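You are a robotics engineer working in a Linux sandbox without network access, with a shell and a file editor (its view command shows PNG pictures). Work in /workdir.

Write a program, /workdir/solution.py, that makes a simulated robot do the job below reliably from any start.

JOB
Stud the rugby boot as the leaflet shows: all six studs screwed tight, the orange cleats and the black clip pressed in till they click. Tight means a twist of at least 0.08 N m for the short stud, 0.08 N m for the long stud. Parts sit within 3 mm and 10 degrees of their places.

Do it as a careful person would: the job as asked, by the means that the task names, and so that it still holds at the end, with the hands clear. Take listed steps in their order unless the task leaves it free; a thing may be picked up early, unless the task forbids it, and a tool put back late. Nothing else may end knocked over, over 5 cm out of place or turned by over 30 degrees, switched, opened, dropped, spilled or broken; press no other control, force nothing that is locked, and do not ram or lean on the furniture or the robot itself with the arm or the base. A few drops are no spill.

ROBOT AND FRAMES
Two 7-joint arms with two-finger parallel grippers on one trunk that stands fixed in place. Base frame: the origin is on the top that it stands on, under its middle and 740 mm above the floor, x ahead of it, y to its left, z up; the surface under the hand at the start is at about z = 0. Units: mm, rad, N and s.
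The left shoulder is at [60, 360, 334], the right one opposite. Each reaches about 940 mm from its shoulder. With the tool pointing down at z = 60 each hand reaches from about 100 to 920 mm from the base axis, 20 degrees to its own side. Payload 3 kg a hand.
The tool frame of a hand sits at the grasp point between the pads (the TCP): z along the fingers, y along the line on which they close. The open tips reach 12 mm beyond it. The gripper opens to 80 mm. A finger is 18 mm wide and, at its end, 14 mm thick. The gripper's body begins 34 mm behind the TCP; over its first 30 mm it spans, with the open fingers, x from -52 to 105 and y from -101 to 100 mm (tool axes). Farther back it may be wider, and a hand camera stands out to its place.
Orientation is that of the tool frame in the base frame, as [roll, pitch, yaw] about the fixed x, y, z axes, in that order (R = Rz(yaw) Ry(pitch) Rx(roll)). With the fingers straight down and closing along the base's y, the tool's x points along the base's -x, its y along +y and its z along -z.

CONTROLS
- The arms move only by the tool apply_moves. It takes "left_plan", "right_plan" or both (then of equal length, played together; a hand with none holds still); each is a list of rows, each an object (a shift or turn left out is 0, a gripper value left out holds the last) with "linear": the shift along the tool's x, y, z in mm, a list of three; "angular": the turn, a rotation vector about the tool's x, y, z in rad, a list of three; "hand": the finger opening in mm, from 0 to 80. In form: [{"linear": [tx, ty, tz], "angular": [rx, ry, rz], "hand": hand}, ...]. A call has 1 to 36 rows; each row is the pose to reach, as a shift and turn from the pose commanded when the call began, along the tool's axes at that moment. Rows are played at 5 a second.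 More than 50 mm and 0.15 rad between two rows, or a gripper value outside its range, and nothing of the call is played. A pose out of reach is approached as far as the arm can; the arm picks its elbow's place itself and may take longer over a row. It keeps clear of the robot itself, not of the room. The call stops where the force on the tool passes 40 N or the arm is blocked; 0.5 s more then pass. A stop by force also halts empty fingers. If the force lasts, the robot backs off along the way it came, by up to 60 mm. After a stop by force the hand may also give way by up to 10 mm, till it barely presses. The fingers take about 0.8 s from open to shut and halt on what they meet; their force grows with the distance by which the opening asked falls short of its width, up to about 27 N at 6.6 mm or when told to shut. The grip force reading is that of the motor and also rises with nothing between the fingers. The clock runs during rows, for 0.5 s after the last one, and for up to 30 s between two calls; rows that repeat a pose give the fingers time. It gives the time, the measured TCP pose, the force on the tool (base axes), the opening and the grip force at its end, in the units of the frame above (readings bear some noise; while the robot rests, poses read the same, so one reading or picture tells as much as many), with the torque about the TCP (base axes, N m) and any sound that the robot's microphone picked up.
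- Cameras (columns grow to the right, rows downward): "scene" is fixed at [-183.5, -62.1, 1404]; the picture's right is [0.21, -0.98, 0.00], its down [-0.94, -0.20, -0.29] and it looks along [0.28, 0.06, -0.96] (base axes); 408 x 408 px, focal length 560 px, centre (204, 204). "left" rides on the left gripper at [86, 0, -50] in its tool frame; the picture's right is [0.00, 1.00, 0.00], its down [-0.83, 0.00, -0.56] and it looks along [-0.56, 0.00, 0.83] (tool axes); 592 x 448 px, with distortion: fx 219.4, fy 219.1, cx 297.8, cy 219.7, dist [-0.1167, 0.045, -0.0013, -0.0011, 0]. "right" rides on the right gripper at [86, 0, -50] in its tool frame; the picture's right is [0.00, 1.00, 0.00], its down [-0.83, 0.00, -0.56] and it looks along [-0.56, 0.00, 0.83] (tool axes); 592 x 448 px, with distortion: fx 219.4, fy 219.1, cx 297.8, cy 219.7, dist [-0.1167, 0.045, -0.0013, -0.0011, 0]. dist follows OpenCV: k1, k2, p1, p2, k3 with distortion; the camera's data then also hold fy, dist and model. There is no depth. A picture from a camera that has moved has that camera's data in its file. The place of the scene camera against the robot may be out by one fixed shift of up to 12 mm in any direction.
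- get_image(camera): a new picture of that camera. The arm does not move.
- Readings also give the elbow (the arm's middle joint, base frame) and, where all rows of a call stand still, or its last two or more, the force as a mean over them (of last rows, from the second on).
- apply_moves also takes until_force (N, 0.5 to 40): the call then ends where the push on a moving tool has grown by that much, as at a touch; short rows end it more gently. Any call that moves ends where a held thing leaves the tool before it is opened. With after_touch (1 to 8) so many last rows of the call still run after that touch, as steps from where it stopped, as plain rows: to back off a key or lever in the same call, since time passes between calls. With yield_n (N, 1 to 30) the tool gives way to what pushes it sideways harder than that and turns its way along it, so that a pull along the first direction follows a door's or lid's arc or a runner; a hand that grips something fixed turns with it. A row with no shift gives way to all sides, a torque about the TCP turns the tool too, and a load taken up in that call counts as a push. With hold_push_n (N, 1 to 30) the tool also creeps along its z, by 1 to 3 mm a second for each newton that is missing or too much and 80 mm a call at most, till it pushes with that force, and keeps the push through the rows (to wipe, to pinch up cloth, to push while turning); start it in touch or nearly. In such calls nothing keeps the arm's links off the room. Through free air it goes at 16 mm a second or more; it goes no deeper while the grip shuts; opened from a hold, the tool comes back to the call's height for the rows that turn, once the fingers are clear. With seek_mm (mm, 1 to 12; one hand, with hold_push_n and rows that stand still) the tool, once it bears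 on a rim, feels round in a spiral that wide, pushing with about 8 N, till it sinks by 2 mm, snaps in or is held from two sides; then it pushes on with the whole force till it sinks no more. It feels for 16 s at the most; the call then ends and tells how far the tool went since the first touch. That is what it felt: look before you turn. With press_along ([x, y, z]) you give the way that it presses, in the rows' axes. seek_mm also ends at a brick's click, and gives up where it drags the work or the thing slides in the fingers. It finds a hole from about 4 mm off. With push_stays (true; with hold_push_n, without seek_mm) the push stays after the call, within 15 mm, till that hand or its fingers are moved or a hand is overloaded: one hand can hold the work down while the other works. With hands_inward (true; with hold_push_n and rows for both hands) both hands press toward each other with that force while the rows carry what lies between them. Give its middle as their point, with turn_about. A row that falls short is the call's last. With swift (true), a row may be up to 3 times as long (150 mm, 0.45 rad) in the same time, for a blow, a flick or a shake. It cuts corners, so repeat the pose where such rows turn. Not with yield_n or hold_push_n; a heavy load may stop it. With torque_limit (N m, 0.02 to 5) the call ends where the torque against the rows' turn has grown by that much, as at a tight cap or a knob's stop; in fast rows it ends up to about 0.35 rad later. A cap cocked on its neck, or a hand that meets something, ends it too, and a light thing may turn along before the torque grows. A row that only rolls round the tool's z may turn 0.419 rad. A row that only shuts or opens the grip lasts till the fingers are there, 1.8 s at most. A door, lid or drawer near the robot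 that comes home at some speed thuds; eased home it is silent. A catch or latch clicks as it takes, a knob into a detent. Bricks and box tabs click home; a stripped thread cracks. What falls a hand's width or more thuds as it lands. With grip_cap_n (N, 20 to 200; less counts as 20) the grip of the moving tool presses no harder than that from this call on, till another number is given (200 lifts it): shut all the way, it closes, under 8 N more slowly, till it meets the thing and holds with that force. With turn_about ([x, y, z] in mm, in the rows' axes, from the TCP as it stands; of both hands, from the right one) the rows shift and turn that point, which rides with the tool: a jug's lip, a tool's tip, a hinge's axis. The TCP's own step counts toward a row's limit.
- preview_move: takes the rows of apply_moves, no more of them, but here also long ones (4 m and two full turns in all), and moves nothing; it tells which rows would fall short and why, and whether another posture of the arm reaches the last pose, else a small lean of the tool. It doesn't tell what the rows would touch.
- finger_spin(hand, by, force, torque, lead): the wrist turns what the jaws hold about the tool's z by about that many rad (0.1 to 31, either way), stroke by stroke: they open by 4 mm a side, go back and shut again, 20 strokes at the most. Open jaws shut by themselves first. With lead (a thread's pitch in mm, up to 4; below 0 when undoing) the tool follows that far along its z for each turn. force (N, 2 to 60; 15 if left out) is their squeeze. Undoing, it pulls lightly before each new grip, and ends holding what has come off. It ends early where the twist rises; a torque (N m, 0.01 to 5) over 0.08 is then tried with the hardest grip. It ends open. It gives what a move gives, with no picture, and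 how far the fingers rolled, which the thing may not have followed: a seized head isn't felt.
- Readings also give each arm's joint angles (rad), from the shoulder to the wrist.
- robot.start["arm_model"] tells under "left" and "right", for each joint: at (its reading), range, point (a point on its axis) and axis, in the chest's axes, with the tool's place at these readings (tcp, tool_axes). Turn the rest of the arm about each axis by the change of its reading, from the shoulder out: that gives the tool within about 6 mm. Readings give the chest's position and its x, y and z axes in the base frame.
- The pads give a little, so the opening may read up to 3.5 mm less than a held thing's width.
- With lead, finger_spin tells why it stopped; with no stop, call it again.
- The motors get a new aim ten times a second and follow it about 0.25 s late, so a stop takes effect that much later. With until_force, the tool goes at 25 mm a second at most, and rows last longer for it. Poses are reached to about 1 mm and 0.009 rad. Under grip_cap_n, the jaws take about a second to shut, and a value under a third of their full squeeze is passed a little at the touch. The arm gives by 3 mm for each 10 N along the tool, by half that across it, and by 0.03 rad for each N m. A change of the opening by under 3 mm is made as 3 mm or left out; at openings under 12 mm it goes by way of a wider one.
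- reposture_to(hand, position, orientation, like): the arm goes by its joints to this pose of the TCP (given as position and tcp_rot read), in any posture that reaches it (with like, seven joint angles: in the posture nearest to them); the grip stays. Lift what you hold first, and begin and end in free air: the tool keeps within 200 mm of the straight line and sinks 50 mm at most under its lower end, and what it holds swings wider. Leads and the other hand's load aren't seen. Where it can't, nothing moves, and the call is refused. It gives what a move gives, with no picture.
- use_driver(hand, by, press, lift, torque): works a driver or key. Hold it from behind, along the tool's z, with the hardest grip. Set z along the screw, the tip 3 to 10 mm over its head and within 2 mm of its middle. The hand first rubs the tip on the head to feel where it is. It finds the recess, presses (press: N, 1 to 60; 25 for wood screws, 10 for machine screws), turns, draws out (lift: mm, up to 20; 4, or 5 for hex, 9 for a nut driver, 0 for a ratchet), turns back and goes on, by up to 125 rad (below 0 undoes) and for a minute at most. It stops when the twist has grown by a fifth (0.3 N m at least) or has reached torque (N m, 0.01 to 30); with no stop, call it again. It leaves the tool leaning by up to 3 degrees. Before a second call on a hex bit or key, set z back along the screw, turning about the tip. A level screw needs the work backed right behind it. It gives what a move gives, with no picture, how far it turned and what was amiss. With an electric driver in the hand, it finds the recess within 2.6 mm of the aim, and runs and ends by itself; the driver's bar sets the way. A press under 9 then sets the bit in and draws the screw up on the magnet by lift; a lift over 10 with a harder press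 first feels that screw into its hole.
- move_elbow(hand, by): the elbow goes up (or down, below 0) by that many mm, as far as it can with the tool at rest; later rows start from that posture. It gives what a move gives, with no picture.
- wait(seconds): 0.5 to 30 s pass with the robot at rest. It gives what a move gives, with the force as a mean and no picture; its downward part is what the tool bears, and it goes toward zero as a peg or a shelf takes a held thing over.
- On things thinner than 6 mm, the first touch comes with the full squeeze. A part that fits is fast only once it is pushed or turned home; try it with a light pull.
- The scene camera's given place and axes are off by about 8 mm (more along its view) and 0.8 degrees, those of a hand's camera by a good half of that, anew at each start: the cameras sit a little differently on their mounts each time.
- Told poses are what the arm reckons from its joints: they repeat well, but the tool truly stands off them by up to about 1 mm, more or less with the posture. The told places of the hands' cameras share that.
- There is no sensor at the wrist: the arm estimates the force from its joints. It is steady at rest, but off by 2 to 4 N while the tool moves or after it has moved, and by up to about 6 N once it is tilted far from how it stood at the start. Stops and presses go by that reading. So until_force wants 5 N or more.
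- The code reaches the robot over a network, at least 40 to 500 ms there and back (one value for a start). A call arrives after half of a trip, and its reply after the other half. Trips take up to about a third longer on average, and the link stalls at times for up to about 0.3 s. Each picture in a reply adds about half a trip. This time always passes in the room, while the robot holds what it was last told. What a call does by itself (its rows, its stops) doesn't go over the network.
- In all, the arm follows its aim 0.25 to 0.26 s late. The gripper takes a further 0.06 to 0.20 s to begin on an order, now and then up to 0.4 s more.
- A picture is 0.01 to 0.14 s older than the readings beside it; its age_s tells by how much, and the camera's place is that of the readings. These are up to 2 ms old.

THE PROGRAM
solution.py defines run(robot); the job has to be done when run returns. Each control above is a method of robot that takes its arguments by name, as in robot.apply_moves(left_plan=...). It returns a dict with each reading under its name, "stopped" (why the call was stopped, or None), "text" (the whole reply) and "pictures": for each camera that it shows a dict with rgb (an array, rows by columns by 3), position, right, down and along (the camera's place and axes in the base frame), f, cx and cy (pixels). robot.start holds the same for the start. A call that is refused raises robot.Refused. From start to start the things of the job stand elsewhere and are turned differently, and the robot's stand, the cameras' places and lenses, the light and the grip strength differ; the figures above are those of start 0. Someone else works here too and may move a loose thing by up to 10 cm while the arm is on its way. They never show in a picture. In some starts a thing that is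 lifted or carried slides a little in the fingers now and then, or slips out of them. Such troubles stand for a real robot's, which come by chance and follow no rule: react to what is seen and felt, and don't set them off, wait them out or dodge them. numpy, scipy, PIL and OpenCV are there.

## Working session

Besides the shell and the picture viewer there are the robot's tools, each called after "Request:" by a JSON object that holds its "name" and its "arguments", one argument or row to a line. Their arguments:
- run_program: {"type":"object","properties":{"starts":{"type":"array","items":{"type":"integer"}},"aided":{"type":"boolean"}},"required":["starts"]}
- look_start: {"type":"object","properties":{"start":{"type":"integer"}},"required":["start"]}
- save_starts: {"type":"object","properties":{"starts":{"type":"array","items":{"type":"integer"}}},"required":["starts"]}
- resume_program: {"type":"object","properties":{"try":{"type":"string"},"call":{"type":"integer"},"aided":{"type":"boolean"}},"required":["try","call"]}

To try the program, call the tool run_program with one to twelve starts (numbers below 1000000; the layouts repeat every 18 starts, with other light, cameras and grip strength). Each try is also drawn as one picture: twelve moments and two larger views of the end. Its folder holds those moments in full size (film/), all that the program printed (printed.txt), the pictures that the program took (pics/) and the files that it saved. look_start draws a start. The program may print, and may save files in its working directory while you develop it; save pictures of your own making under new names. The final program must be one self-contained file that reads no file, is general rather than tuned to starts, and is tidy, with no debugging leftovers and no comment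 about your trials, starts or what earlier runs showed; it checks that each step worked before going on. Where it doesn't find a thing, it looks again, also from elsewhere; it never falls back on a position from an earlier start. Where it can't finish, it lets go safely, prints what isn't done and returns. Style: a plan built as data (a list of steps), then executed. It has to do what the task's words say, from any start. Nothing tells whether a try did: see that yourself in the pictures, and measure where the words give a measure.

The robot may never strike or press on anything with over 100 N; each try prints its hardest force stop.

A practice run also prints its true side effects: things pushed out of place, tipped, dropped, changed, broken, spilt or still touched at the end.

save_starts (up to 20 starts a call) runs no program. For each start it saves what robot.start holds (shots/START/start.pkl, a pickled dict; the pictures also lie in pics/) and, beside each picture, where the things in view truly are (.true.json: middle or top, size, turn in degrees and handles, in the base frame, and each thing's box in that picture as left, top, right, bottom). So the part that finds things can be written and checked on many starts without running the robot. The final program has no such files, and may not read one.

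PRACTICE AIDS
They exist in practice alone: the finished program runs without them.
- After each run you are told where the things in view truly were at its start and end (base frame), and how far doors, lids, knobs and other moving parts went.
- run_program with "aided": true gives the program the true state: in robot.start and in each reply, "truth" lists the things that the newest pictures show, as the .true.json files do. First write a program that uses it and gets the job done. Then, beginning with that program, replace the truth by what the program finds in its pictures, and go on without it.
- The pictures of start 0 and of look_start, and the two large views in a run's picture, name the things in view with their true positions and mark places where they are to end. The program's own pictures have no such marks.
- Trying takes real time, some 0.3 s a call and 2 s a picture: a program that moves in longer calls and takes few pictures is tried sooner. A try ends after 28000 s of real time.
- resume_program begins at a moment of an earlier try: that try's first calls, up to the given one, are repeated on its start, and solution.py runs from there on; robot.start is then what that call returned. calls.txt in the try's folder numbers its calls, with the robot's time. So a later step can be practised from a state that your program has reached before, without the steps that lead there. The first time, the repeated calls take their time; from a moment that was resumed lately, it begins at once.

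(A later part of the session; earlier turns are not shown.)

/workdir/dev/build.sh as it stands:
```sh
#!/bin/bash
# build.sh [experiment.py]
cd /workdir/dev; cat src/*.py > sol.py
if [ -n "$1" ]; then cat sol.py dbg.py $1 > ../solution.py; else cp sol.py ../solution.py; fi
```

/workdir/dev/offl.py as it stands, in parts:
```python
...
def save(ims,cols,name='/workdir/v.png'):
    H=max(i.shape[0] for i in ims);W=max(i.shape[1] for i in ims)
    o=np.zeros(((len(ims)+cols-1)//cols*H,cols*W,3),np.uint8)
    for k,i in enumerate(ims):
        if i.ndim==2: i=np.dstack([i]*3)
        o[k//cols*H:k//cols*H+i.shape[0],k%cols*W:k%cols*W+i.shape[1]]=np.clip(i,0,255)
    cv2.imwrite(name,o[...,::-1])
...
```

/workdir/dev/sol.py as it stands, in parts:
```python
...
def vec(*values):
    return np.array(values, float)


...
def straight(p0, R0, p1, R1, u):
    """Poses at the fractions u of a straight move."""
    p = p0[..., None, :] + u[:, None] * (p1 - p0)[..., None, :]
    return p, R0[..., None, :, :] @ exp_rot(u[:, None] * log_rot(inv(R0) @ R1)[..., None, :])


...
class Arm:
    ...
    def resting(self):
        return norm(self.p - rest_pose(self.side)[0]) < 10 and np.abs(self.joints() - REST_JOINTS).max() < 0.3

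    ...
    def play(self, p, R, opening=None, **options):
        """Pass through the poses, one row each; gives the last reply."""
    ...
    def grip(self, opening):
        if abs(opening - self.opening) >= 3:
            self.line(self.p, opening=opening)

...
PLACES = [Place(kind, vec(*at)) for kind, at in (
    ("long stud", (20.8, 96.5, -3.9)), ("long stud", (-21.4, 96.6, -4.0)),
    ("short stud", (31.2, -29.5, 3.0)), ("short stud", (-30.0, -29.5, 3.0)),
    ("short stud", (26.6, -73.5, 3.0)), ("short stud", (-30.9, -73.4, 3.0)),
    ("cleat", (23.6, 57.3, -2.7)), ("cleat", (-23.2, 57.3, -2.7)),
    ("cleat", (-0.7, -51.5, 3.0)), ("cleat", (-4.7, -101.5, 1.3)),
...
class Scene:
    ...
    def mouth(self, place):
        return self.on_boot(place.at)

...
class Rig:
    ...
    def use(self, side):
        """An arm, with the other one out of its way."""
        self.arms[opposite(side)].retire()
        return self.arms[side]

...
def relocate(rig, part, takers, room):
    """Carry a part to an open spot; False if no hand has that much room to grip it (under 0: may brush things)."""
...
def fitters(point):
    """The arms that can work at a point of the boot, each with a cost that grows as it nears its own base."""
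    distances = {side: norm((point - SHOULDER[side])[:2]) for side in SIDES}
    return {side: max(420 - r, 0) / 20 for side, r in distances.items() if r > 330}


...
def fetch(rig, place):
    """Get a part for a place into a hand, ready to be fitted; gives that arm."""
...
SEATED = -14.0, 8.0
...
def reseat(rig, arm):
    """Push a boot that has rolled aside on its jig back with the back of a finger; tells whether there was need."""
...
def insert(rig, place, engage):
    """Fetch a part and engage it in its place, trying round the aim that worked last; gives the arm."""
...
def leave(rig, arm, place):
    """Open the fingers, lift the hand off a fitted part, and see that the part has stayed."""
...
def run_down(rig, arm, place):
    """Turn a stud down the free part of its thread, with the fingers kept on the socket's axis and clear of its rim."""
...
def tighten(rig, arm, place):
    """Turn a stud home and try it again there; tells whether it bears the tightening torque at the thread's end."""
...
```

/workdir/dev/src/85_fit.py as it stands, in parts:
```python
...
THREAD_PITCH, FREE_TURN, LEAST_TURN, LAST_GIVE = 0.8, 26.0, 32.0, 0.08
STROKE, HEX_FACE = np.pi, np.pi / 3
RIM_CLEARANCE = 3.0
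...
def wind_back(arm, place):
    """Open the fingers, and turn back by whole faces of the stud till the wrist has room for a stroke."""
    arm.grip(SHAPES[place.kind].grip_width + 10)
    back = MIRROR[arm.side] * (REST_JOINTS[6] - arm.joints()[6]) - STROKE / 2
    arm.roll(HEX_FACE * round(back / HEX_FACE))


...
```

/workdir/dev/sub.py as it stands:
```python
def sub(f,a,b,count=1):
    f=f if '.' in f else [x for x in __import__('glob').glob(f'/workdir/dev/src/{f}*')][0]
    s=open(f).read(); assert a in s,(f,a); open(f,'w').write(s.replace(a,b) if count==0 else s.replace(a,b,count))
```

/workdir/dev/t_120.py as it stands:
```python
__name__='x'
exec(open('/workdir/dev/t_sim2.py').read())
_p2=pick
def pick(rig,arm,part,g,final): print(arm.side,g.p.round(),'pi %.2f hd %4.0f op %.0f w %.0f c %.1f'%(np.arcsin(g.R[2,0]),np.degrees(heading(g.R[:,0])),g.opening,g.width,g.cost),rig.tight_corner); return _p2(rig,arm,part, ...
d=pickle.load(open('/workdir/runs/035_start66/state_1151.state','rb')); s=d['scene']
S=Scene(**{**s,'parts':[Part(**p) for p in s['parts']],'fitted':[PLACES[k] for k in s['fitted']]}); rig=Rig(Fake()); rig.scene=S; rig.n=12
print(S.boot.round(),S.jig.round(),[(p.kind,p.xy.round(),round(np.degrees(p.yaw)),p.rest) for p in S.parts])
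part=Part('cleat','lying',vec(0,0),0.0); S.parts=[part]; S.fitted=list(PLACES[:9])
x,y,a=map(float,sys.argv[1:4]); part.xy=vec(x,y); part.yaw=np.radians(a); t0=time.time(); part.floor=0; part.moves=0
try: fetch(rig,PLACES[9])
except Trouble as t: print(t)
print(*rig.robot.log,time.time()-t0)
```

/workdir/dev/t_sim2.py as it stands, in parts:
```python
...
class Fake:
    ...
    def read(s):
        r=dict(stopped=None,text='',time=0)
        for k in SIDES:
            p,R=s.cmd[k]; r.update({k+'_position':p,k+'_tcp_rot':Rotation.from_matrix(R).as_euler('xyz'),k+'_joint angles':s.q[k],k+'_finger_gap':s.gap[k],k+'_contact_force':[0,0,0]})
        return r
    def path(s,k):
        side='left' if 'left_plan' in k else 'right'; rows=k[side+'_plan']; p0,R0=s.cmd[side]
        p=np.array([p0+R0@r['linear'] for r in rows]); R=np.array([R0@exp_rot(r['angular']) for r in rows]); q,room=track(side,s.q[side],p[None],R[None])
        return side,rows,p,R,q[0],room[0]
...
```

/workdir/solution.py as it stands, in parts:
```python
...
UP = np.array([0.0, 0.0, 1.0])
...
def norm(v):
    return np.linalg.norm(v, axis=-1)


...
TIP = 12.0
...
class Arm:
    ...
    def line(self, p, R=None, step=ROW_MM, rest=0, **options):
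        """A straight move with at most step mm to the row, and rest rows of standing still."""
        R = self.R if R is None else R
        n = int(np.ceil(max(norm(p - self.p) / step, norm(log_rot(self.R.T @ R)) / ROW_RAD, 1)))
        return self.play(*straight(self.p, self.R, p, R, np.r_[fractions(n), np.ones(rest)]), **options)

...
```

```bash
cd /workdir/dev; python3 - <<'E'
from sub import sub
sub('85','RIM_CLEARANCE = 3.0','RIM_CLEARANCE = 2.5')
sub('85','SEATED = -14.0, 8.0\n','SEATED, SQUARE = (-14.0, 8.0), (-4.0, 4.0)\n')
sub('85','def reseat(rig, arm):','def reseat(rig, arm, play=SEATED):')
sub('85','if SEATED[0] < aside < SEATED[1]:','if play[0] < aside < play[1]:')
sub('85','''def look_at_place(rig, arm, place):''','''def square_boot(rig):
    """Gain room beside a boot that sits a little askew by pushing it straight; tells whether there was need."""
    place = next(place for place in PLACES if place not in rig.scene.fitted)
    arm = nearest_fitter(rig, place)
    arm.grip(NARROW_OPENING)
    pushed = reseat(rig, arm, SQUARE)
    if pushed:
        measure_boot(rig, arm, place)
    return pushed


def look_at_place(rig, arm, place):''')
sub('85','''def measure_boot(rig, arm, place):''','''def nearest_fitter(rig, place):
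    """The arm that suits a place best, favouring one that is already at work."""
    sides = fitters(rig.scene.mouth(place))
    return rig.use(min(sides, key=lambda side: sides[side] + 3 * rig.arms[side].resting()))


def measure_boot(rig, arm, place):''')
sub('85','''    scene, sides = rig.scene, fitters(rig.scene.mouth(place))
    arm = rig.use(min(sides, key=lambda side: sides[side] + 3 * rig.arms[side].resting()))
''','''    scene, arm = rig.scene, nearest_fitter(rig, place)
''')
sub('85','FINGER_THICKNESS = 14.0','FINGER_THICKNESS, NARROW_OPENING = 14.0, 20.0')
sub('80','''    elif not any(relocate(rig, part, takers, room) for room in (1.0, -6.0)):''','''    elif not any(relocate(rig, part, takers, room) for room in (1.0, -6.0)) and (part.failures > 3 or not square_boot(rig)):''')
E
grep -n "failures" src/*.py | cut -c1-170
python3 - <<'E'
import sys; sys.path.insert(0,'/workdir/dev')
from sub import sub
sub('80','''    elif not any(relocate(rig, part, takers, room) for room in (1.0, -6.0)) and (part.failures > 3 or not square_boot(rig)):
        part.failures += 1
''','''    elif not any(relocate(rig, part, takers, room) for room in (1.0, -6.0)):
        part.failures += 1
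        square_boot(rig)
''')
sub('85','''by pushing it straight; tells whether there was need."""''','''by pushing it straight."""''')
sub('85','''    pushed = reseat(rig, arm, SQUARE)
    if pushed:
        measure_boot(rig, arm, place)
    return pushed
''','''    if reseat(rig, arm, SQUARE):
        measure_boot(rig, arm, place)
''')
E
./build.sh; cat sol.py | head -3; cat >> t_120.py <<'E'
def measure_boot(rig,arm,place): rig.scene.boot=rig.scene.jig.copy(); print('measured')
E
python3 - <<'E'
s=open('/workdir/dev/t_120.py').read()
a='try: fetch(rig,PLACES[9])\nexcept Trouble as t: print(t)\n'
m="def measure_boot(rig,arm,place): rig.scene.boot=rig.scene.jig.copy(); print('measured')\n"
s=s.replace(m,'').replace(a,m+a+a)
open('/workdir/dev/t_120.py','w').write(s)
E
(timeout 100 python3 t_120.py 298 25 -172 > /tmp/o2.txt 2>&1 &) ; sleep 2
cat > e.py <<'E'
def run(robot):
    rig = Rig(robot); arm = rig.arms["right"]; place = PLACES[1]
    rig.scene.jig = vec(356, 50, 123, 0, 0, 0); rig.scene.boot = vec(350, 50, 123, 0, 0, -7); rig.scene.fitted = list(PLACES[:2])
    rig.turned[place] = 25.0
    run_down(rig, arm, place); print(arm.p, rig.turned[place]); rig.turned[place] += 3.3
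    print(tighten(rig, arm, place), arm.p, rig.turned[place])
    leave(rig, arm, place); print(rig.scene.boot)
    square_boot(rig); print(rig.scene.boot)
E
./build.sh e.py
```

```text
src/50_parts.py:61:    failures: int = 0
src/75_look.py:77:            return min(parts, key=lambda part: (part.failures, not part.moves, part.seen_by is None))
src/75_look.py:99:        part.failures += 1
src/80_handle.py:42:        part.seen_by, part.failures = None, part.failures + 1
src/80_handle.py:71:        part.failures += 1
src/80_handle.py:153:    elif not any(relocate(rig, part, takers, room) for room in (1.0, -6.0)) and (part.failures > 3 or not square_boot(rig)):
src/80_handle.py:154:        part.failures += 1
"""Stud the rugby boot: two long studs, four short studs, four cleats, then the clip.

Studs and cleats lie on their sides. One hand pinches a part at its foot, the other takes it over
```

Request:
{"name": "resume_program", "arguments": {
  "try": "040_start119",
  "call": 316
}}

```text
start 119: the program ran to its end; ended at 605 s after 36 calls; force stops 0; side effects: none; picture: runs/044_start119/film.png
truly, at the start (base frame, mm): long stud middle [222.0, -22.0, 8.0], turned 0.0 degrees; long stud middle [266.0, 233.0, 8.0], turned -95.0 degrees; short stud middle [498.0, 276.0, 8.0], turned -166.0 degrees; short stud middle [439.0, 2.0, 8.0], turned 47.0 degrees; short stud middle [284.0, 164.0, 8.0], turned -98.0 degrees; short stud middle [474.0, 87.0, 8.0], turned 176.0 degrees; grip cleat middle [157.0, -131.0, 6.0], turned -146.0 degrees; grip cleat middle [382.0, -299.0, 6.0], turned -110.0 degrees; grip cleat middle [275.0, -64.0, 6.0], turned -7.0 degrees; grip cleat middle [488.0, -41.0, 6.0], turned -29.0 degrees; shank clip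 middle [153.0, -55.0, 8.0], turned -23.0 degrees; leaflet middle [623.0, 50.0, 133.0], turned -90.0 degrees; parts bin middle [601.0, 495.0, 63.0], turned -87.0 degrees; rugby boot middle [356.0, 50.0, 79.0], turned -90.0 degrees; stud holder middle [366.0, 285.0, 8.0], turned -90.0 degrees
truly, at the end (base frame, mm): long stud middle [377.0, 145.0, 127.0], turned 86.0 degrees; long stud middle [335.0, 147.0, 127.0], turned 87.0 degrees; short stud middle [498.0, 276.0, 8.0], turned -166.0 degrees; short stud middle [439.0, 2.0, 8.0], turned 47.0 degrees; short stud middle [284.0, 164.0, 8.0], turned -98.0 degrees; short stud middle [474.0, 87.0, 8.0], turned 176.0 degrees; grip cleat middle [157.0, -131.0, 6.0], turned -146.0 degrees; grip cleat middle [382.0, -299.0, 6.0], turned -110.0 degrees; grip cleat middle [275.0, -64.0, 6.0], turned -7.0 degrees; grip cleat middle [488.0, -41.0, 6.0], turned -29.0 degrees; shank clip middle [153.0, -55.0, 8.0], turned -23.0 degrees; rugby boot middle [350.0, 49.0, 79.0], turned -93.0 degrees; leaflet middle [623.0, 50.0, 133.0], turned -90.0 degrees; stud holder middle [366.0, 285.0, 8.0], turned -90.0 degrees; cleat holder middle [366.0, -190.0, 8.0], turned -90.0 degrees; parts bin middle [601.0, 495.0, 63.0], turned -87.0 degrees
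[335.9 146.8 133.5] 28.141592653589793
True [336.2 146.9 134.8] 36.188592653589794
[343.4   48.81 123.28   0.12  -0.01  -5.99]
[343.42  48.44 125.75  -0.98  -0.01  -5.26]
```

```bash
cat /tmp/o2.txt
```

```text
[350.  51. 123.  -0.  -0.  -7.] [356.  51. 124.   0.   0.   0.] []
measured
no hand has room to grip the cleat at [298.  25.]
right [286.  41.  18.] pi -0.54 hd -172 op 68 w 24 c 32.1 True
right [ 408. -164.   16.] pi 0.09 hd  -60 op 19 w 14 c 1.5 True
r32a r2F 32.10202646255493
```

```bash
cd /workdir/dev; cp bak/src040/80_handle.py bak/src040/85_fit.py src/; python3 - <<'E'
from sub import sub
sub('85','''    """Turn a stud down the free part of its thread, with the hand kept on the socket's axis; ends if it binds."""
    start, first, binds = arm.p, rig.turned[place], 0
    wind_back(arm, place)
    while rig.turned[place] < FREE_TURN and binds < 2:
        arm.line(start - UP * THREAD_PITCH * (rig.turned[place] - first + STROKE) / (2 * np.pi))
''','''    """Turn a stud down the free part of its thread, with the fingers kept on the socket's axis and clear of its rim."""
    start, first, binds = arm.p, rig.turned[place], 0
    lowest = rig.scene.mouth(place)[2] + TIP + RIM_CLEARANCE
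    wind_back(arm, place)
    while rig.turned[place] < FREE_TURN and binds < 2:
        sunk = THREAD_PITCH * (rig.turned[place] - first + STROKE) / (2 * np.pi)
        arm.line(np.r_[start[:2], max(start[2] - sunk, lowest)])
''')
sub('85','STROKE, HEX_FACE = np.pi, np.pi / 3\n','STROKE, HEX_FACE = np.pi, np.pi / 3\nRIM_CLEARANCE = 2.5\n')
E
./build.sh; python3 -m py_compile ../solution.py && echo ok; diff ../solution.py ../runs/040_start109/solution.py; mkdir -p bak/src045; cp src/* bak/src045/; head -22 ../solution.py; grep -n -E "open\(|pickle|truth|#[^ ]" ../solution.py | head
```

```text
ok
1642d1641
< RIM_CLEARANCE = 2.5
1833c1832
<     """Turn a stud down the free part of its thread, with the fingers kept on the socket's axis and clear of its rim."""
---
>     """Turn a stud down the free part of its thread, with the hand kept on the socket's axis; ends if it binds."""
1835d1833
<     lowest = rig.scene.mouth(place)[2] + TIP + RIM_CLEARANCE
1838,1839c1836
<         sunk = THREAD_PITCH * (rig.turned[place] - first + STROKE) / (2 * np.pi)
<         arm.line(np.r_[start[:2], max(start[2] - sunk, lowest)])
---
>         arm.line(start - UP * THREAD_PITCH * (rig.turned[place] - first + STROKE) / (2 * np.pi))
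1891c1888
< TRIES, PATIENCE_S = 10, 3300.0
---
> TRIES, PATIENCE_S = 10, 4500.0
"""Stud the rugby boot: two long studs, four short studs, four cleats, then the clip.

Studs and cleats lie on their sides. One hand pinches a part at its foot, the other takes it over
along its axis and fits it from above. Units are mm, rad and N, in the robot's base frame.
"""
from dataclasses import dataclass, field, replace
from functools import cache, partial
from itertools import islice

import cv2
import numpy as np
from scipy import ndimage
from scipy.optimize import least_squares, minimize
from scipy.spatial import ConvexHull
from scipy.spatial.transform import Rotation

SIDES = ("left", "right")
UP = np.array([0.0, 0.0, 1.0])


class Trouble(Exception):
    """A step did not work; the message says what was seen or felt."""
```

Request:
{"name": "run_program", "arguments": {
  "starts": [121,122,123,124,125,126,127,128,129,130]
}}

```text
start 121: the program ran to its end; ended at 2627 s after 1350 calls; force stops 0; side effects: none; picture: runs/045_start121/film.png
truly, at the start (base frame, mm): long stud middle [264.0, 3.0, 8.0], turned -179.0 degrees; long stud middle [436.0, 41.0, 8.0], turned 150.0 degrees; short stud middle [259.0, 146.0, 8.0], turned 123.0 degrees; short stud middle [447.0, 138.0, 8.0], turned -169.0 degrees; short stud middle [222.0, 290.0, 8.0], turned -73.0 degrees; short stud middle [465.0, 363.0, 8.0], turned 39.0 degrees; grip cleat middle [480.0, -71.0, 6.0], turned -1.0 degrees; grip cleat middle [218.0, -175.0, 6.0], turned -59.0 degrees; grip cleat middle [291.0, -257.0, 6.0], turned 157.0 degrees; grip cleat middle [509.0, -195.0, 6.0], turned -167.0 degrees; shank clip middle [489.0, 68.0, 8.0], turned -117.0 degrees; leaflet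 middle [623.0, 50.0, 133.0], turned -90.0 degrees; rugby boot middle [356.0, 50.0, 79.0], turned -90.0 degrees; cleat holder middle [366.0, -190.0, 8.0], turned -90.0 degrees; parts bin middle [601.0, 495.0, 63.0], turned -87.0 degrees; stud holder middle [309.0, 303.0, 8.0], turned -123.0 degrees
truly, at the end (base frame, mm): long stud middle [379.0, 144.0, 127.0], turned 84.0 degrees; long stud middle [337.0, 148.0, 127.0], turned 85.0 degrees; short stud middle [371.0, -26.0, 132.0], turned 86.0 degrees; short stud middle [314.0, -21.0, 132.0], turned 84.0 degrees; short stud middle [379.0, 18.0, 132.0], turned 85.0 degrees; short stud middle [318.0, 23.0, 132.0], turned 85.0 degrees; grip cleat middle [379.0, 105.0, 125.0], turned 86.0 degrees; grip cleat middle [337.0, -51.0, 129.0], turned 83.0 degrees; grip cleat middle [346.0, -2.0, 131.0], turned 84.0 degrees; grip cleat middle [332.0, 109.0, 124.0], turned 85.0 degrees; shank clip middle [354.0, 61.0, 127.0], turned 85.0 degrees; parts bin middle [601.0, 495.0, 63.0], turned -87.0 degrees; clipboard middle [601.0, -395.0, 9.0], turned -176.0 degrees; stud holder middle [309.0, 303.0, 8.0], turned -123.0 degrees; cleat holder middle [366.0, -190.0, 8.0], turned -90.0 degrees
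The boot is studded.

start 122: the program ran to its end; ended at 1987 s after 1236 calls; force stops 1, the hardest at 40 N; side effects: none; picture: runs/045_start122/film.png
truly, at the start (base frame, mm): long stud middle [500.0, 91.0, 8.0], turned 131.0 degrees; long stud middle [381.0, 119.0, 8.0], turned -3.0 degrees; short stud middle [425.0, 306.0, 8.0], turned 76.0 degrees; short stud middle [234.0, 220.0, 8.0], turned -166.0 degrees; short stud middle [324.0, 302.0, 8.0], turned 158.0 degrees; short stud middle [286.0, 264.0, 8.0], turned -93.0 degrees; grip cleat middle [447.0, -32.0, 6.0], turned -14.0 degrees; grip cleat middle [479.0, -111.0, 6.0], turned -96.0 degrees; grip cleat middle [299.0, -21.0, 6.0], turned -130.0 degrees; grip cleat middle [484.0, -280.0, 6.0], turned -29.0 degrees; shank clip middle [257.0, -190.0, 8.0], turned 172.0 degrees; leaflet middle [623.0, -50.0, 133.0], turned -90.0 degrees; parts bin middle [601.0, 395.0, 63.0], turned -87.0 degrees; rugby boot middle [356.0, -50.0, 79.0], turned -90.0 degrees
truly, at the end (base frame, mm): long stud middle [337.0, 48.0, 127.0], turned 86.0 degrees; long stud middle [379.0, 45.0, 127.0], turned 86.0 degrees; short stud middle [370.0, -125.0, 132.0], turned 85.0 degrees; short stud middle [313.0, -120.0, 132.0], turned 86.0 degrees; short stud middle [318.0, -77.0, 132.0], turned 85.0 degrees; short stud middle [379.0, -82.0, 132.0], turned 85.0 degrees; grip cleat middle [377.0, 5.0, 124.0], turned 84.0 degrees; grip cleat middle [337.0, -151.0, 129.0], turned 85.0 degrees; grip cleat middle [332.0, 9.0, 125.0], turned 85.0 degrees; grip cleat middle [345.0, -101.0, 131.0], turned 84.0 degrees; shank clip middle [353.0, -38.0, 127.0], turned 85.0 degrees; parts bin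 middle [601.0, 395.0, 63.0], turned -87.0 degrees; clipboard middle [601.0, -495.0, 9.0], turned -176.0 degrees; cleat holder middle [366.0, -290.0, 8.0], turned -90.0 degrees; stud holder middle [366.0, 185.0, 8.0], turned -90.0 degrees
The boot is studded.

start 123: the program ran to its end; ended at 2353 s after 1936 calls; force stops 0; side effects: none; picture: runs/045_start123/film.png
truly, at the start (base frame, mm): long stud middle [158.0, 5.0, 8.0], turned 154.0 degrees; long stud middle [391.0, 111.0, 8.0], turned -112.0 degrees; short stud middle [231.0, 317.0, 8.0], turned 55.0 degrees; short stud middle [181.0, 247.0, 8.0], turned 130.0 degrees; short stud middle [272.0, 151.0, 8.0], turned 41.0 degrees; short stud middle [378.0, 190.0, 8.0], turned 60.0 degrees; grip cleat middle [141.0, -138.0, 6.0], turned -70.0 degrees; grip cleat middle [323.0, -157.0, 6.0], turned -25.0 degrees; grip cleat middle [311.0, -357.0, 6.0], turned -17.0 degrees; grip cleat middle [143.0, -82.0, 6.0], turned -19.0 degrees; shank clip middle [355.0, 27.0, 8.0], turned 143.0 degrees; leaflet middle [520.0, 6.0, 133.0], turned -90.0 degrees; parts bin middle [501.0, 445.0, 63.0], turned -87.0 degrees; rugby boot middle [256.0, 0.0, 79.0], turned -90.0 degrees; cleat holder middle [266.0, -240.0, 8.0], turned -90.0 degrees
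truly, at the end (base frame, mm): long stud middle [281.0, 94.0, 127.0], turned 27.0 degrees; long stud middle [239.0, 98.0, 127.0], turned 85.0 degrees; short stud middle [177.0, 375.0, 8.0], turned 54.0 degrees; short stud middle [219.0, -27.0, 132.0], turned 85.0 degrees; short stud middle [271.0, -76.0, 132.0], turned 84.0 degrees; short stud middle [280.0, -33.0, 132.0], turned 84.0 degrees; grip cleat middle [141.0, -138.0, 6.0], turned -70.0 degrees; grip cleat middle [323.0, -157.0, 6.0], turned -25.0 degrees; grip cleat middle [311.0, -357.0, 6.0], turned -17.0 degrees; grip cleat middle [143.0, -82.0, 6.0], turned -19.0 degrees; shank clip middle [355.0, 27.0, 8.0], turned 143.0 degrees; parts bin middle [501.0, 445.0, 63.0], turned -87.0 degrees; clipboard middle [501.0, -445.0, 9.0], turned -176.0 degrees; cleat holder middle [266.0, -240.0, 8.0], turned -90.0 degrees; stud holder middle [266.0, 235.0, 8.0], turned -90.0 degrees
screw in short stud 3: no hand has room to grip the short stud at [177. 375.]
screw in short stud 4: no hand has room to grip the short stud at [177. 375.]
screw in short stud 4: no hand has room to grip the short stud at [177. 375.]
screw in short stud 4: no hand has room to grip the short stud at [177. 375.]
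screw in short stud 4: no hand has room to grip the short stud at [177. 375.]
screw in short stud 4: no hand has room to grip the short stud at [177. 375.]
screw in short stud 4: no hand has room to grip the short stud at [177. 375.]
screw in short stud 4: no hand has room to grip the short stud at [177. 375.]
screw in short stud 4: no hand has room to grip the short stud at [177. 375.]
screw in short stud 4: no hand has room to grip the short stud at [177. 375.]
screw in short stud 4: no hand has room to grip the short stud at [177. 375.]
Not done: screw in short stud 4; press in cleat 1; press in cleat 2; press in cleat 3; press in cleat 4; press in clip 1; see that all is latched, with the hands clear

start 124: the program ran to its end; ended at 2306 s after 1264 calls; force stops 0; side effects: none; picture: runs/045_start124/film.png
truly, at the start (base frame, mm): long stud middle [225.0, 115.0, 8.0], turned 162.0 degrees; long stud middle [274.0, 290.0, 8.0], turned 177.0 degrees; short stud middle [266.0, -9.0, 8.0], turned -121.0 degrees; short stud middle [407.0, 406.0, 8.0], turned -117.0 degrees; short stud middle [482.0, 238.0, 8.0], turned -20.0 degrees; short stud middle [298.0, 198.0, 8.0], turned 95.0 degrees; grip cleat middle [426.0, 92.0, 6.0], turned 59.0 degrees; grip cleat middle [259.0, -182.0, 6.0], turned -15.0 degrees; grip cleat middle [287.0, 109.0, 6.0], turned -75.0 degrees; grip cleat middle [472.0, -77.0, 6.0], turned 28.0 degrees; shank clip middle [196.0, -26.0, 8.0], turned 171.0 degrees; leaflet middle [616.0, 51.0, 133.0], turned -91.0 degrees; parts bin middle [601.0, 495.0, 63.0], turned -87.0 degrees; stud holder middle [366.0, 285.0, 8.0], turned -90.0 degrees
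truly, at the end (base frame, mm): long stud middle [378.0, 144.0, 127.0], turned 87.0 degrees; long stud middle [335.0, 147.0, 127.0], turned 88.0 degrees; short stud middle [313.0, -21.0, 132.0], turned 86.0 degrees; short stud middle [370.0, -26.0, 132.0], turned 86.0 degrees; short stud middle [378.0, 18.0, 132.0], turned 86.0 degrees; short stud middle [317.0, 22.0, 132.0], turned 87.0 degrees; grip cleat middle [331.0, 108.0, 125.0], turned 83.0 degrees; grip cleat middle [337.0, -51.0, 129.0], turned 85.0 degrees; grip cleat middle [345.0, -2.0, 131.0], turned 86.0 degrees; grip cleat middle [377.0, 105.0, 125.0], turned 84.0 degrees; shank clip middle [353.0, 61.0, 127.0], turned 85.0 degrees; parts bin middle [601.0, 495.0, 63.0], turned -87.0 degrees; clipboard middle [601.0, -395.0, 9.0], turned -176.0 degrees; stud holder middle [366.0, 285.0, 8.0], turned -90.0 degrees; cleat holder middle [366.0, -190.0, 8.0], turned -90.0 degrees
The boot is studded.

start 125: the program ran to its end; ended at 2552 s after 1375 calls; force stops 0; side effects: none; picture: runs/045_start125/film.png
truly, at the start (base frame, mm): long stud middle [469.0, 93.0, 8.0], turned -147.0 degrees; long stud middle [278.0, 333.0, 8.0], turned 30.0 degrees; short stud middle [427.0, 194.0, 9.0], turned -54.0 degrees; short stud middle [228.0, 244.0, 8.0], turned 146.0 degrees; short stud middle [220.0, 29.0, 8.0], turned 148.0 degrees; short stud middle [435.0, 317.0, 8.0], turned -38.0 degrees; grip cleat middle [178.0, -126.0, 6.0], turned 10.0 degrees; grip cleat middle [215.0, 78.0, 6.0], turned 2.0 degrees; grip cleat middle [271.0, 78.0, 6.0], turned 177.0 degrees; grip cleat middle [270.0, -26.0, 6.0], turned 145.0 degrees; shank clip middle [451.0, -187.0, 8.0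], turned -41.0 degrees; leaflet middle [604.0, -7.0, 133.0], turned -88.0 degrees; clipboard middle [601.0, -445.0, 9.0], turned -176.0 degrees; cleat holder middle [366.0, -240.0, 8.0], turned -90.0 degrees; parts bin middle [601.0, 445.0, 63.0], turned -87.0 degrees
truly, at the end (base frame, mm): long stud middle [339.0, 98.0, 127.0], turned 85.0 degrees; long stud middle [381.0, 94.0, 127.0], turned 85.0 degrees; short stud middle [318.0, -27.0, 132.0], turned -156.0 degrees; short stud middle [313.0, -71.0, 132.0], turned 83.0 degrees; short stud middle [371.0, -76.0, 132.0], turned 85.0 degrees; short stud middle [379.0, -33.0, 132.0], turned 85.0 degrees; grip cleat middle [345.0, -52.0, 131.0], turned 84.0 degrees; grip cleat middle [337.0, -101.0, 129.0], turned 85.0 degrees; grip cleat middle [333.0, 59.0, 125.0], turned 84.0 degrees; grip cleat middle [380.0, 54.0, 125.0], turned -96.0 degrees; shank clip middle [354.0, 11.0, 127.0], turned -95.0 degrees; parts bin middle [601.0, 445.0, 63.0], turned -87.0 degrees; clipboard middle [601.0, -445.0, 9.0], turned -176.0 degrees; cleat holder middle [366.0, -240.0, 8.0], turned -90.0 degrees; stud holder middle [341.0, 207.0, 8.0], turned -108.0 degrees
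The boot is studded.

start 126: the program ran to its end; ended at 2778 s after 1665 calls; force stops 0; side effects: none; picture: runs/045_start126/film.png
truly, at the start (base frame, mm): long stud middle [292.0, 281.0, 8.0], turned -76.0 degrees; long stud middle [199.0, 110.0, 8.0], turned -15.0 degrees; short stud middle [185.0, -90.0, 8.0], turned -137.0 degrees; short stud middle [157.0, 136.0, 8.0], turned 166.0 degrees; short stud middle [387.0, 39.0, 8.0], turned -41.0 degrees; short stud middle [378.0, 0.0, 8.0], turned -38.0 degrees; grip cleat middle [120.0, 50.0, 6.0], turned 172.0 degrees; grip cleat middle [352.0, -148.0, 6.0], turned 80.0 degrees; grip cleat middle [328.0, 103.0, 6.0], turned -109.0 degrees; grip cleat middle [343.0, -101.0, 6.0], turned 94.0 degrees; shank clip middle [51.0, -191.0, 8.0], turned 151.0 degrees; leaflet middle [521.0, -29.0, 133.0], turned -91.0 degrees; parts bin middle [501.0, 395.0, 63.0], turned -87.0 degrees; rugby boot middle [256.0, -50.0, 79.0], turned -90.0 degrees
truly, at the end (base frame, mm): long stud middle [236.0, 49.0, 127.0], turned 86.0 degrees; long stud middle [279.0, 46.0, 127.0], turned 86.0 degrees; short stud middle [216.0, -120.0, 132.0], turned 85.0 degrees; short stud middle [273.0, -123.0, 132.0], turned 86.0 degrees; short stud middle [281.0, -80.0, 132.0], turned 86.0 degrees; short stud middle [220.0, -76.0, 132.0], turned 86.0 degrees; grip cleat middle [240.0, -149.0, 128.0], turned 86.0 degrees; grip cleat middle [232.0, 10.0, 125.0], turned 85.0 degrees; grip cleat middle [247.0, -100.0, 130.0], turned 87.0 degrees; grip cleat middle [279.0, 7.0, 125.0], turned 85.0 degrees; shank clip middle [254.0, -36.0, 127.0], turned 86.0 degrees; parts bin middle [501.0, 395.0, 63.0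], turned -87.0 degrees; clipboard middle [501.0, -495.0, 9.0], turned -176.0 degrees; cleat holder middle [266.0, -290.0, 8.0], turned -90.0 degrees
screw in short stud 4: the right fingers were stopped as they closed
screw in short stud 4: the left hand stopped 94 mm short on its way (stopped in row 3 (left hand): the arm was blocked (arm near the robot's body); the commanded pose is now the measured one)
screw in short stud 4: the left hand is empty
The boot is studded.

start 127: the program ran to its end; ended at 2968 s after 1464 calls; force stops 0; side effects: none; picture: runs/045_start127/film.png
truly, at the start (base frame, mm): long stud middle [365.0, 65.0, 8.0], turned -170.0 degrees; long stud middle [419.0, 65.0, 8.0], turned 122.0 degrees; short stud middle [311.0, 235.0, 8.0], turned -146.0 degrees; short stud middle [437.0, -188.0, 8.0], turned 73.0 degrees; grip cleat middle [383.0, -201.0, 6.0], turned 147.0 degrees; shank clip middle [411.0, -40.0, 8.0], turned -97.0 degrees; leaflet middle [567.0, -104.0, 133.0], turned -90.0 degrees; parts bin middle [551.0, 345.0, 63.0], turned -87.0 degrees; rugby boot middle [306.0, -100.0, 79.0], turned -90.0 degrees; cleat holder middle [316.0, -340.0, 8.0], turned -90.0 degrees; stud holder middle [305.0, 147.0, 8.0], turned -97.0 degrees
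truly, at the end (base frame, mm): long stud middle [328.0, -6.0, 127.0], turned 87.0 degrees; long stud middle [286.0, -2.0, 127.0], turned 87.0 degrees; short stud middle [321.0, -176.0, 132.0], turned 86.0 degrees; short stud middle [328.0, -132.0, 132.0], turned 86.0 degrees; short stud middle [263.0, -171.0, 132.0], turned -155.0 degrees; short stud middle [267.0, -127.0, 132.0], turned 86.0 degrees; grip cleat middle [328.0, -45.0, 125.0], turned 86.0 degrees; grip cleat middle [281.0, -41.0, 125.0], turned 84.0 degrees; grip cleat middle [287.0, -201.0, 129.0], turned 85.0 degrees; grip cleat middle [295.0, -152.0, 131.0], turned 84.0 degrees; shank clip middle [303.0, -88.0, 127.0], turned -95.0 degrees; parts bin middle [551.0, 345.0, 63.0], turned -87.0 degrees; clipboard middle [551.0, -545.0, 9.0], turned -176.0 degrees; cleat holder middle [316.0, -340.0, 8.0], turned -90.0 degrees; calculator middle [551.0, 745.0, 10.0], turned -102.0 degrees
screw in short stud 1: the short stud has not stayed in its place
The boot is studded.

start 128: the program ran to its end; ended at 2460 s after 1366 calls; force stops 0; side effects: none; picture: runs/045_start128/film.png
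truly, at the start (base frame, mm): long stud middle [237.0, 224.0, 8.0], turned -15.0 degrees; long stud middle [443.0, -47.0, 8.0], turned 145.0 degrees; short stud middle [330.0, 101.0, 8.0], turned 135.0 degrees; short stud middle [264.0, 8.0, 8.0], turned -19.0 degrees; short stud middle [498.0, 129.0, 8.0], turned -99.0 degrees; short stud middle [457.0, 132.0, 8.0], turned 140.0 degrees; grip cleat middle [475.0, -94.0, 6.0], turned -83.0 degrees; grip cleat middle [284.0, -55.0, 6.0], turned 40.0 degrees; grip cleat middle [190.0, -147.0, 6.0], turned 159.0 degrees; grip cleat middle [240.0, 68.0, 6.0], turned -98.0 degrees; shank clip middle [464.0, 55.0, 8.0], turned -173.0 degrees; leaflet middle [623.0, -50.0, 133.0], turned -90.0 degrees; rugby boot middle [356.0, -50.0, 79.0], turned -90.0 degrees; parts bin middle [601.0, 395.0, 63.0], turned -87.0 degrees; cleat holder middle [366.0, -290.0, 8.0], turned -90.0 degrees; stud holder middle [366.0, 185.0, 8.0], turned -90.0 degrees
truly, at the end (base frame, mm): long stud middle [381.0, 43.0, 127.0], turned 84.0 degrees; long stud middle [339.0, 48.0, 127.0], turned 84.0 degrees; short stud middle [378.0, -83.0, 132.0], turned 84.0 degrees; short stud middle [317.0, -77.0, 132.0], turned 85.0 degrees; short stud middle [369.0, -126.0, 132.0], turned 84.0 degrees; short stud middle [312.0, -120.0, 132.0], turned 85.0 degrees; grip cleat middle [344.0, -102.0, 131.0], turned 83.0 degrees; grip cleat middle [335.0, -151.0, 129.0], turned 84.0 degrees; grip cleat middle [333.0, 9.0, 125.0], turned 82.0 degrees; grip cleat middle [380.0, 4.0, 125.0], turned 83.0 degrees; shank clip middle [354.0, -39.0, 127.0], turned 85.0 degrees; parts bin middle [601.0, 395.0, 63.0], turned -87.0 degrees; clipboard middle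 [601.0, -495.0, 9.0], turned -176.0 degrees; cleat holder middle [366.0, -290.0, 8.0], turned -90.0 degrees; stud holder middle [366.0, 185.0, 8.0], turned -90.0 degrees
press in cleat 1: the right hand is empty
The boot is studded.

start 129: the program ran to its end; ended at 2208 s after 1306 calls; force stops 0; side effects: none; picture: runs/045_start129/film.png
truly, at the start (base frame, mm): long stud middle [426.0, 345.0, 8.0], turned 61.0 degrees; long stud middle [263.0, 373.0, 8.0], turned 133.0 degrees; short stud middle [475.0, 56.0, 8.0], turned -81.0 degrees; short stud middle [250.0, 184.0, 8.0], turned -133.0 degrees; short stud middle [268.0, 23.0, 8.0], turned -178.0 degrees; short stud middle [493.0, 188.0, 8.0], turned -83.0 degrees; grip cleat middle [212.0, 60.0, 6.0], turned 152.0 degrees; grip cleat middle [229.0, -62.0, 6.0], turned -152.0 degrees; grip cleat middle [410.0, -297.0, 6.0], turned 153.0 degrees; grip cleat middle [485.0, -127.0, 6.0], turned 171.0 degrees; shank clip middle [472.0, 1.0, 8.0], turned -158.0 degrees; parts bin middle [601.0, 495.0, 63.0], turned -87.0 degrees; stud holder middle [319.0, 293.0, 8.0], turned -113.0 degrees; leaflet middle [623.0, 50.0, 133.0], turned -90.0 degrees; rugby boot middle [356.0, 50.0, 79.0], turned -90.0 degrees; cleat holder middle [366.0, -190.0, 8.0], turned -90.0 degrees
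truly, at the end (base frame, mm): long stud middle [335.0, 150.0, 127.0], turned 85.0 degrees; long stud middle [378.0, 147.0, 127.0], turned 85.0 degrees; short stud middle [371.0, -23.0, 131.0], turned 85.0 degrees; short stud middle [378.0, 20.0, 132.0], turned 86.0 degrees; short stud middle [317.0, 25.0, 132.0], turned 87.0 degrees; short stud middle [313.0, -19.0, 131.0], turned 85.0 degrees; grip cleat middle [331.0, 111.0, 125.0], turned 84.0 degrees; grip cleat middle [337.0, -49.0, 128.0], turned 84.0 degrees; grip cleat middle [345.0, 1.0, 130.0], turned 85.0 degrees; grip cleat middle [377.0, 107.0, 125.0], turned 86.0 degrees; shank clip middle [353.0, 64.0, 127.0], turned -95.0 degrees; parts bin middle [601.0, 495.0, 63.0], turned -87.0 degrees; clipboard middle [601.0, -395.0, 9.0], turned -176.0 degrees; stud holder middle [319.0, 293.0, 8.0], turned -113.0 degrees; cleat holder middle [366.0, -190.0, 8.0], turned -90.0 degrees
The boot is studded.

start 130: the program ran to its end; ended at 2424 s after 1295 calls; force stops 0; side effects: none; picture: runs/045_start130/film.png
truly, at the start (base frame, mm): long stud middle [269.0, 46.0, 8.0], turned 121.0 degrees; long stud middle [245.0, -13.0, 8.0], turned 58.0 degrees; short stud middle [278.0, 239.0, 8.0], turned -116.0 degrees; short stud middle [474.0, 89.0, 8.0], turned -94.0 degrees; short stud middle [440.0, 12.0, 8.0], turned -123.0 degrees; short stud middle [387.0, 306.0, 8.0], turned -27.0 degrees; grip cleat middle [477.0, -216.0, 6.0], turned -136.0 degrees; grip cleat middle [266.0, -201.0, 6.0], turned 52.0 degrees; grip cleat middle [449.0, -39.0, 6.0], turned -142.0 degrees; grip cleat middle [174.0, -70.0, 6.0], turned 149.0 degrees; shank clip middle [237.0, -86.0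, 8.0], turned 30.0 degrees; leaflet middle [619.0, -25.0, 133.0], turned -91.0 degrees; parts bin middle [601.0, 395.0, 63.0], turned -87.0 degrees; cleat holder middle [366.0, -290.0, 8.0], turned -90.0 degrees; rugby boot middle [356.0, -50.0, 79.0], turned -90.0 degrees; stud holder middle [366.0, 185.0, 8.0], turned -90.0 degrees
truly, at the end (base frame, mm): long stud middle [380.0, 46.0, 127.0], turned 86.0 degrees; long stud middle [338.0, 49.0, 127.0], turned 89.0 degrees; short stud middle [381.0, -81.0, 132.0], turned 86.0 degrees; short stud middle [320.0, -76.0, 132.0], turned 86.0 degrees; short stud middle [316.0, -120.0, 132.0], turned 85.0 degrees; short stud middle [374.0, -124.0, 132.0], turned 84.0 degrees; grip cleat middle [340.0, -150.0, 129.0], turned 86.0 degrees; grip cleat middle [334.0, 10.0, 125.0], turned 85.0 degrees; grip cleat middle [348.0, -100.0, 131.0], turned 84.0 degrees; grip cleat middle [380.0, 6.0, 125.0], turned 86.0 degrees; shank clip middle [356.0, -37.0, 127.0], turned -94.0 degrees; parts bin middle [601.0, 395.0, 63.0], turned -87.0 degrees; clipboard middle [601.0, -495.0, 9.0], turned -176.0 degrees; cleat holder middle [366.0, -290.0, 8.0], turned -90.0 degrees; stud holder middle [366.0, 185.0, 8.0], turned -90.0 degrees
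The boot is studded.
```

```bash
cd /workdir; cmp solution.py runs/045_start130/solution.py && echo "same as tested"; python3 - <<'E'
from PIL import Image
import glob, numpy as np
W=Image.new('RGB',(400*5,400*2))
for i,d in enumerate(sorted(glob.glob('runs/045_start*'))):
    im=Image.open(sorted(glob.glob(d+'/film/*.png'))[-1]).convert('RGB').resize((400,400)); W.paste(im,(400*(i%5),400*(i//5)))
W.save('/tmp/ends.png')
P=np.array([(20.8,96.5),(-21.4,96.6),(31.2,-29.5),(-30,-29.5),(26.6,-73.5),(-30.9,-73.4),(23.6,57.3),(-23.2,57.3),(-.7,-51.5),(-4.7,-101.5),(2.2,12.1)])
E={121:[379,144,337,148,371,-26,314,-21,379,18,318,23,379,105,337,-51,346,-2,332,109,354,61],
122:[337,48,379,45,370,-125,313,-120,318,-77,379,-82,377,5,337,-151,332,9,345,-101,353,-38],
124:[378,144,335,147,313,-21,370,-26,378,18,317,22,331,108,337,-51,345,-2,377,105,353,61],
125:[339,98,381,94,318,-27,313,-71,371,-76,379,-33,345,-52,337,-101,333,59,380,54,354,11],
126:[236,49,279,46,216,-120,273,-123,281,-80,220,-76,240,-149,232,10,247,-100,279,7,254,-36],
127:[328,-6,286,-2,321,-176,328,-132,263,-171,267,-127,328,-45,281,-41,287,-201,295,-152,303,-88],
128:[381,43,339,48,378,-83,317,-77,369,-126,312,-120,344,-102,335,-151,333,9,380,4,354,-39],
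129:[335,150,378,147,371,-23,378,20,317,25,313,-19,331,111,337,-49,345,1,377,107,353,64],
130:[380,46,338,49,381,-81,320,-76,316,-120,374,-124,340,-150,334,10,348,-100,380,6,356,-37]}
for k,v in E.items():
    Q=np.reshape(v,(-1,2)).astype(float); Q-=Q.mean(0); A=P-P.mean(0); best=[]
    for a in np.radians(np.arange(-10,3,.1)):
        B=A@np.array([[np.cos(a),np.sin(a)],[-np.sin(a),np.cos(a)]]); best.append((np.linalg.norm(B[:,None]-Q,axis=2).min(1).max().round(1),np.degrees(a).round(1)))
    print(k,min(best))
E
```

```text
same as tested
121 (np.float64(0.6), np.float64(-4.8))
122 (np.float64(1.0), np.float64(-4.4))
124 (np.float64(0.6), np.float64(-4.4))
125 (np.float64(0.5), np.float64(-5.4))
126 (np.float64(0.7), np.float64(-3.8))
127 (np.float64(0.6), np.float64(-4.4))
128 (np.float64(0.4), np.float64(-6.0))
129 (np.float64(0.6), np.float64(-4.3))
130 (np.float64(0.6), np.float64(-4.3))
```

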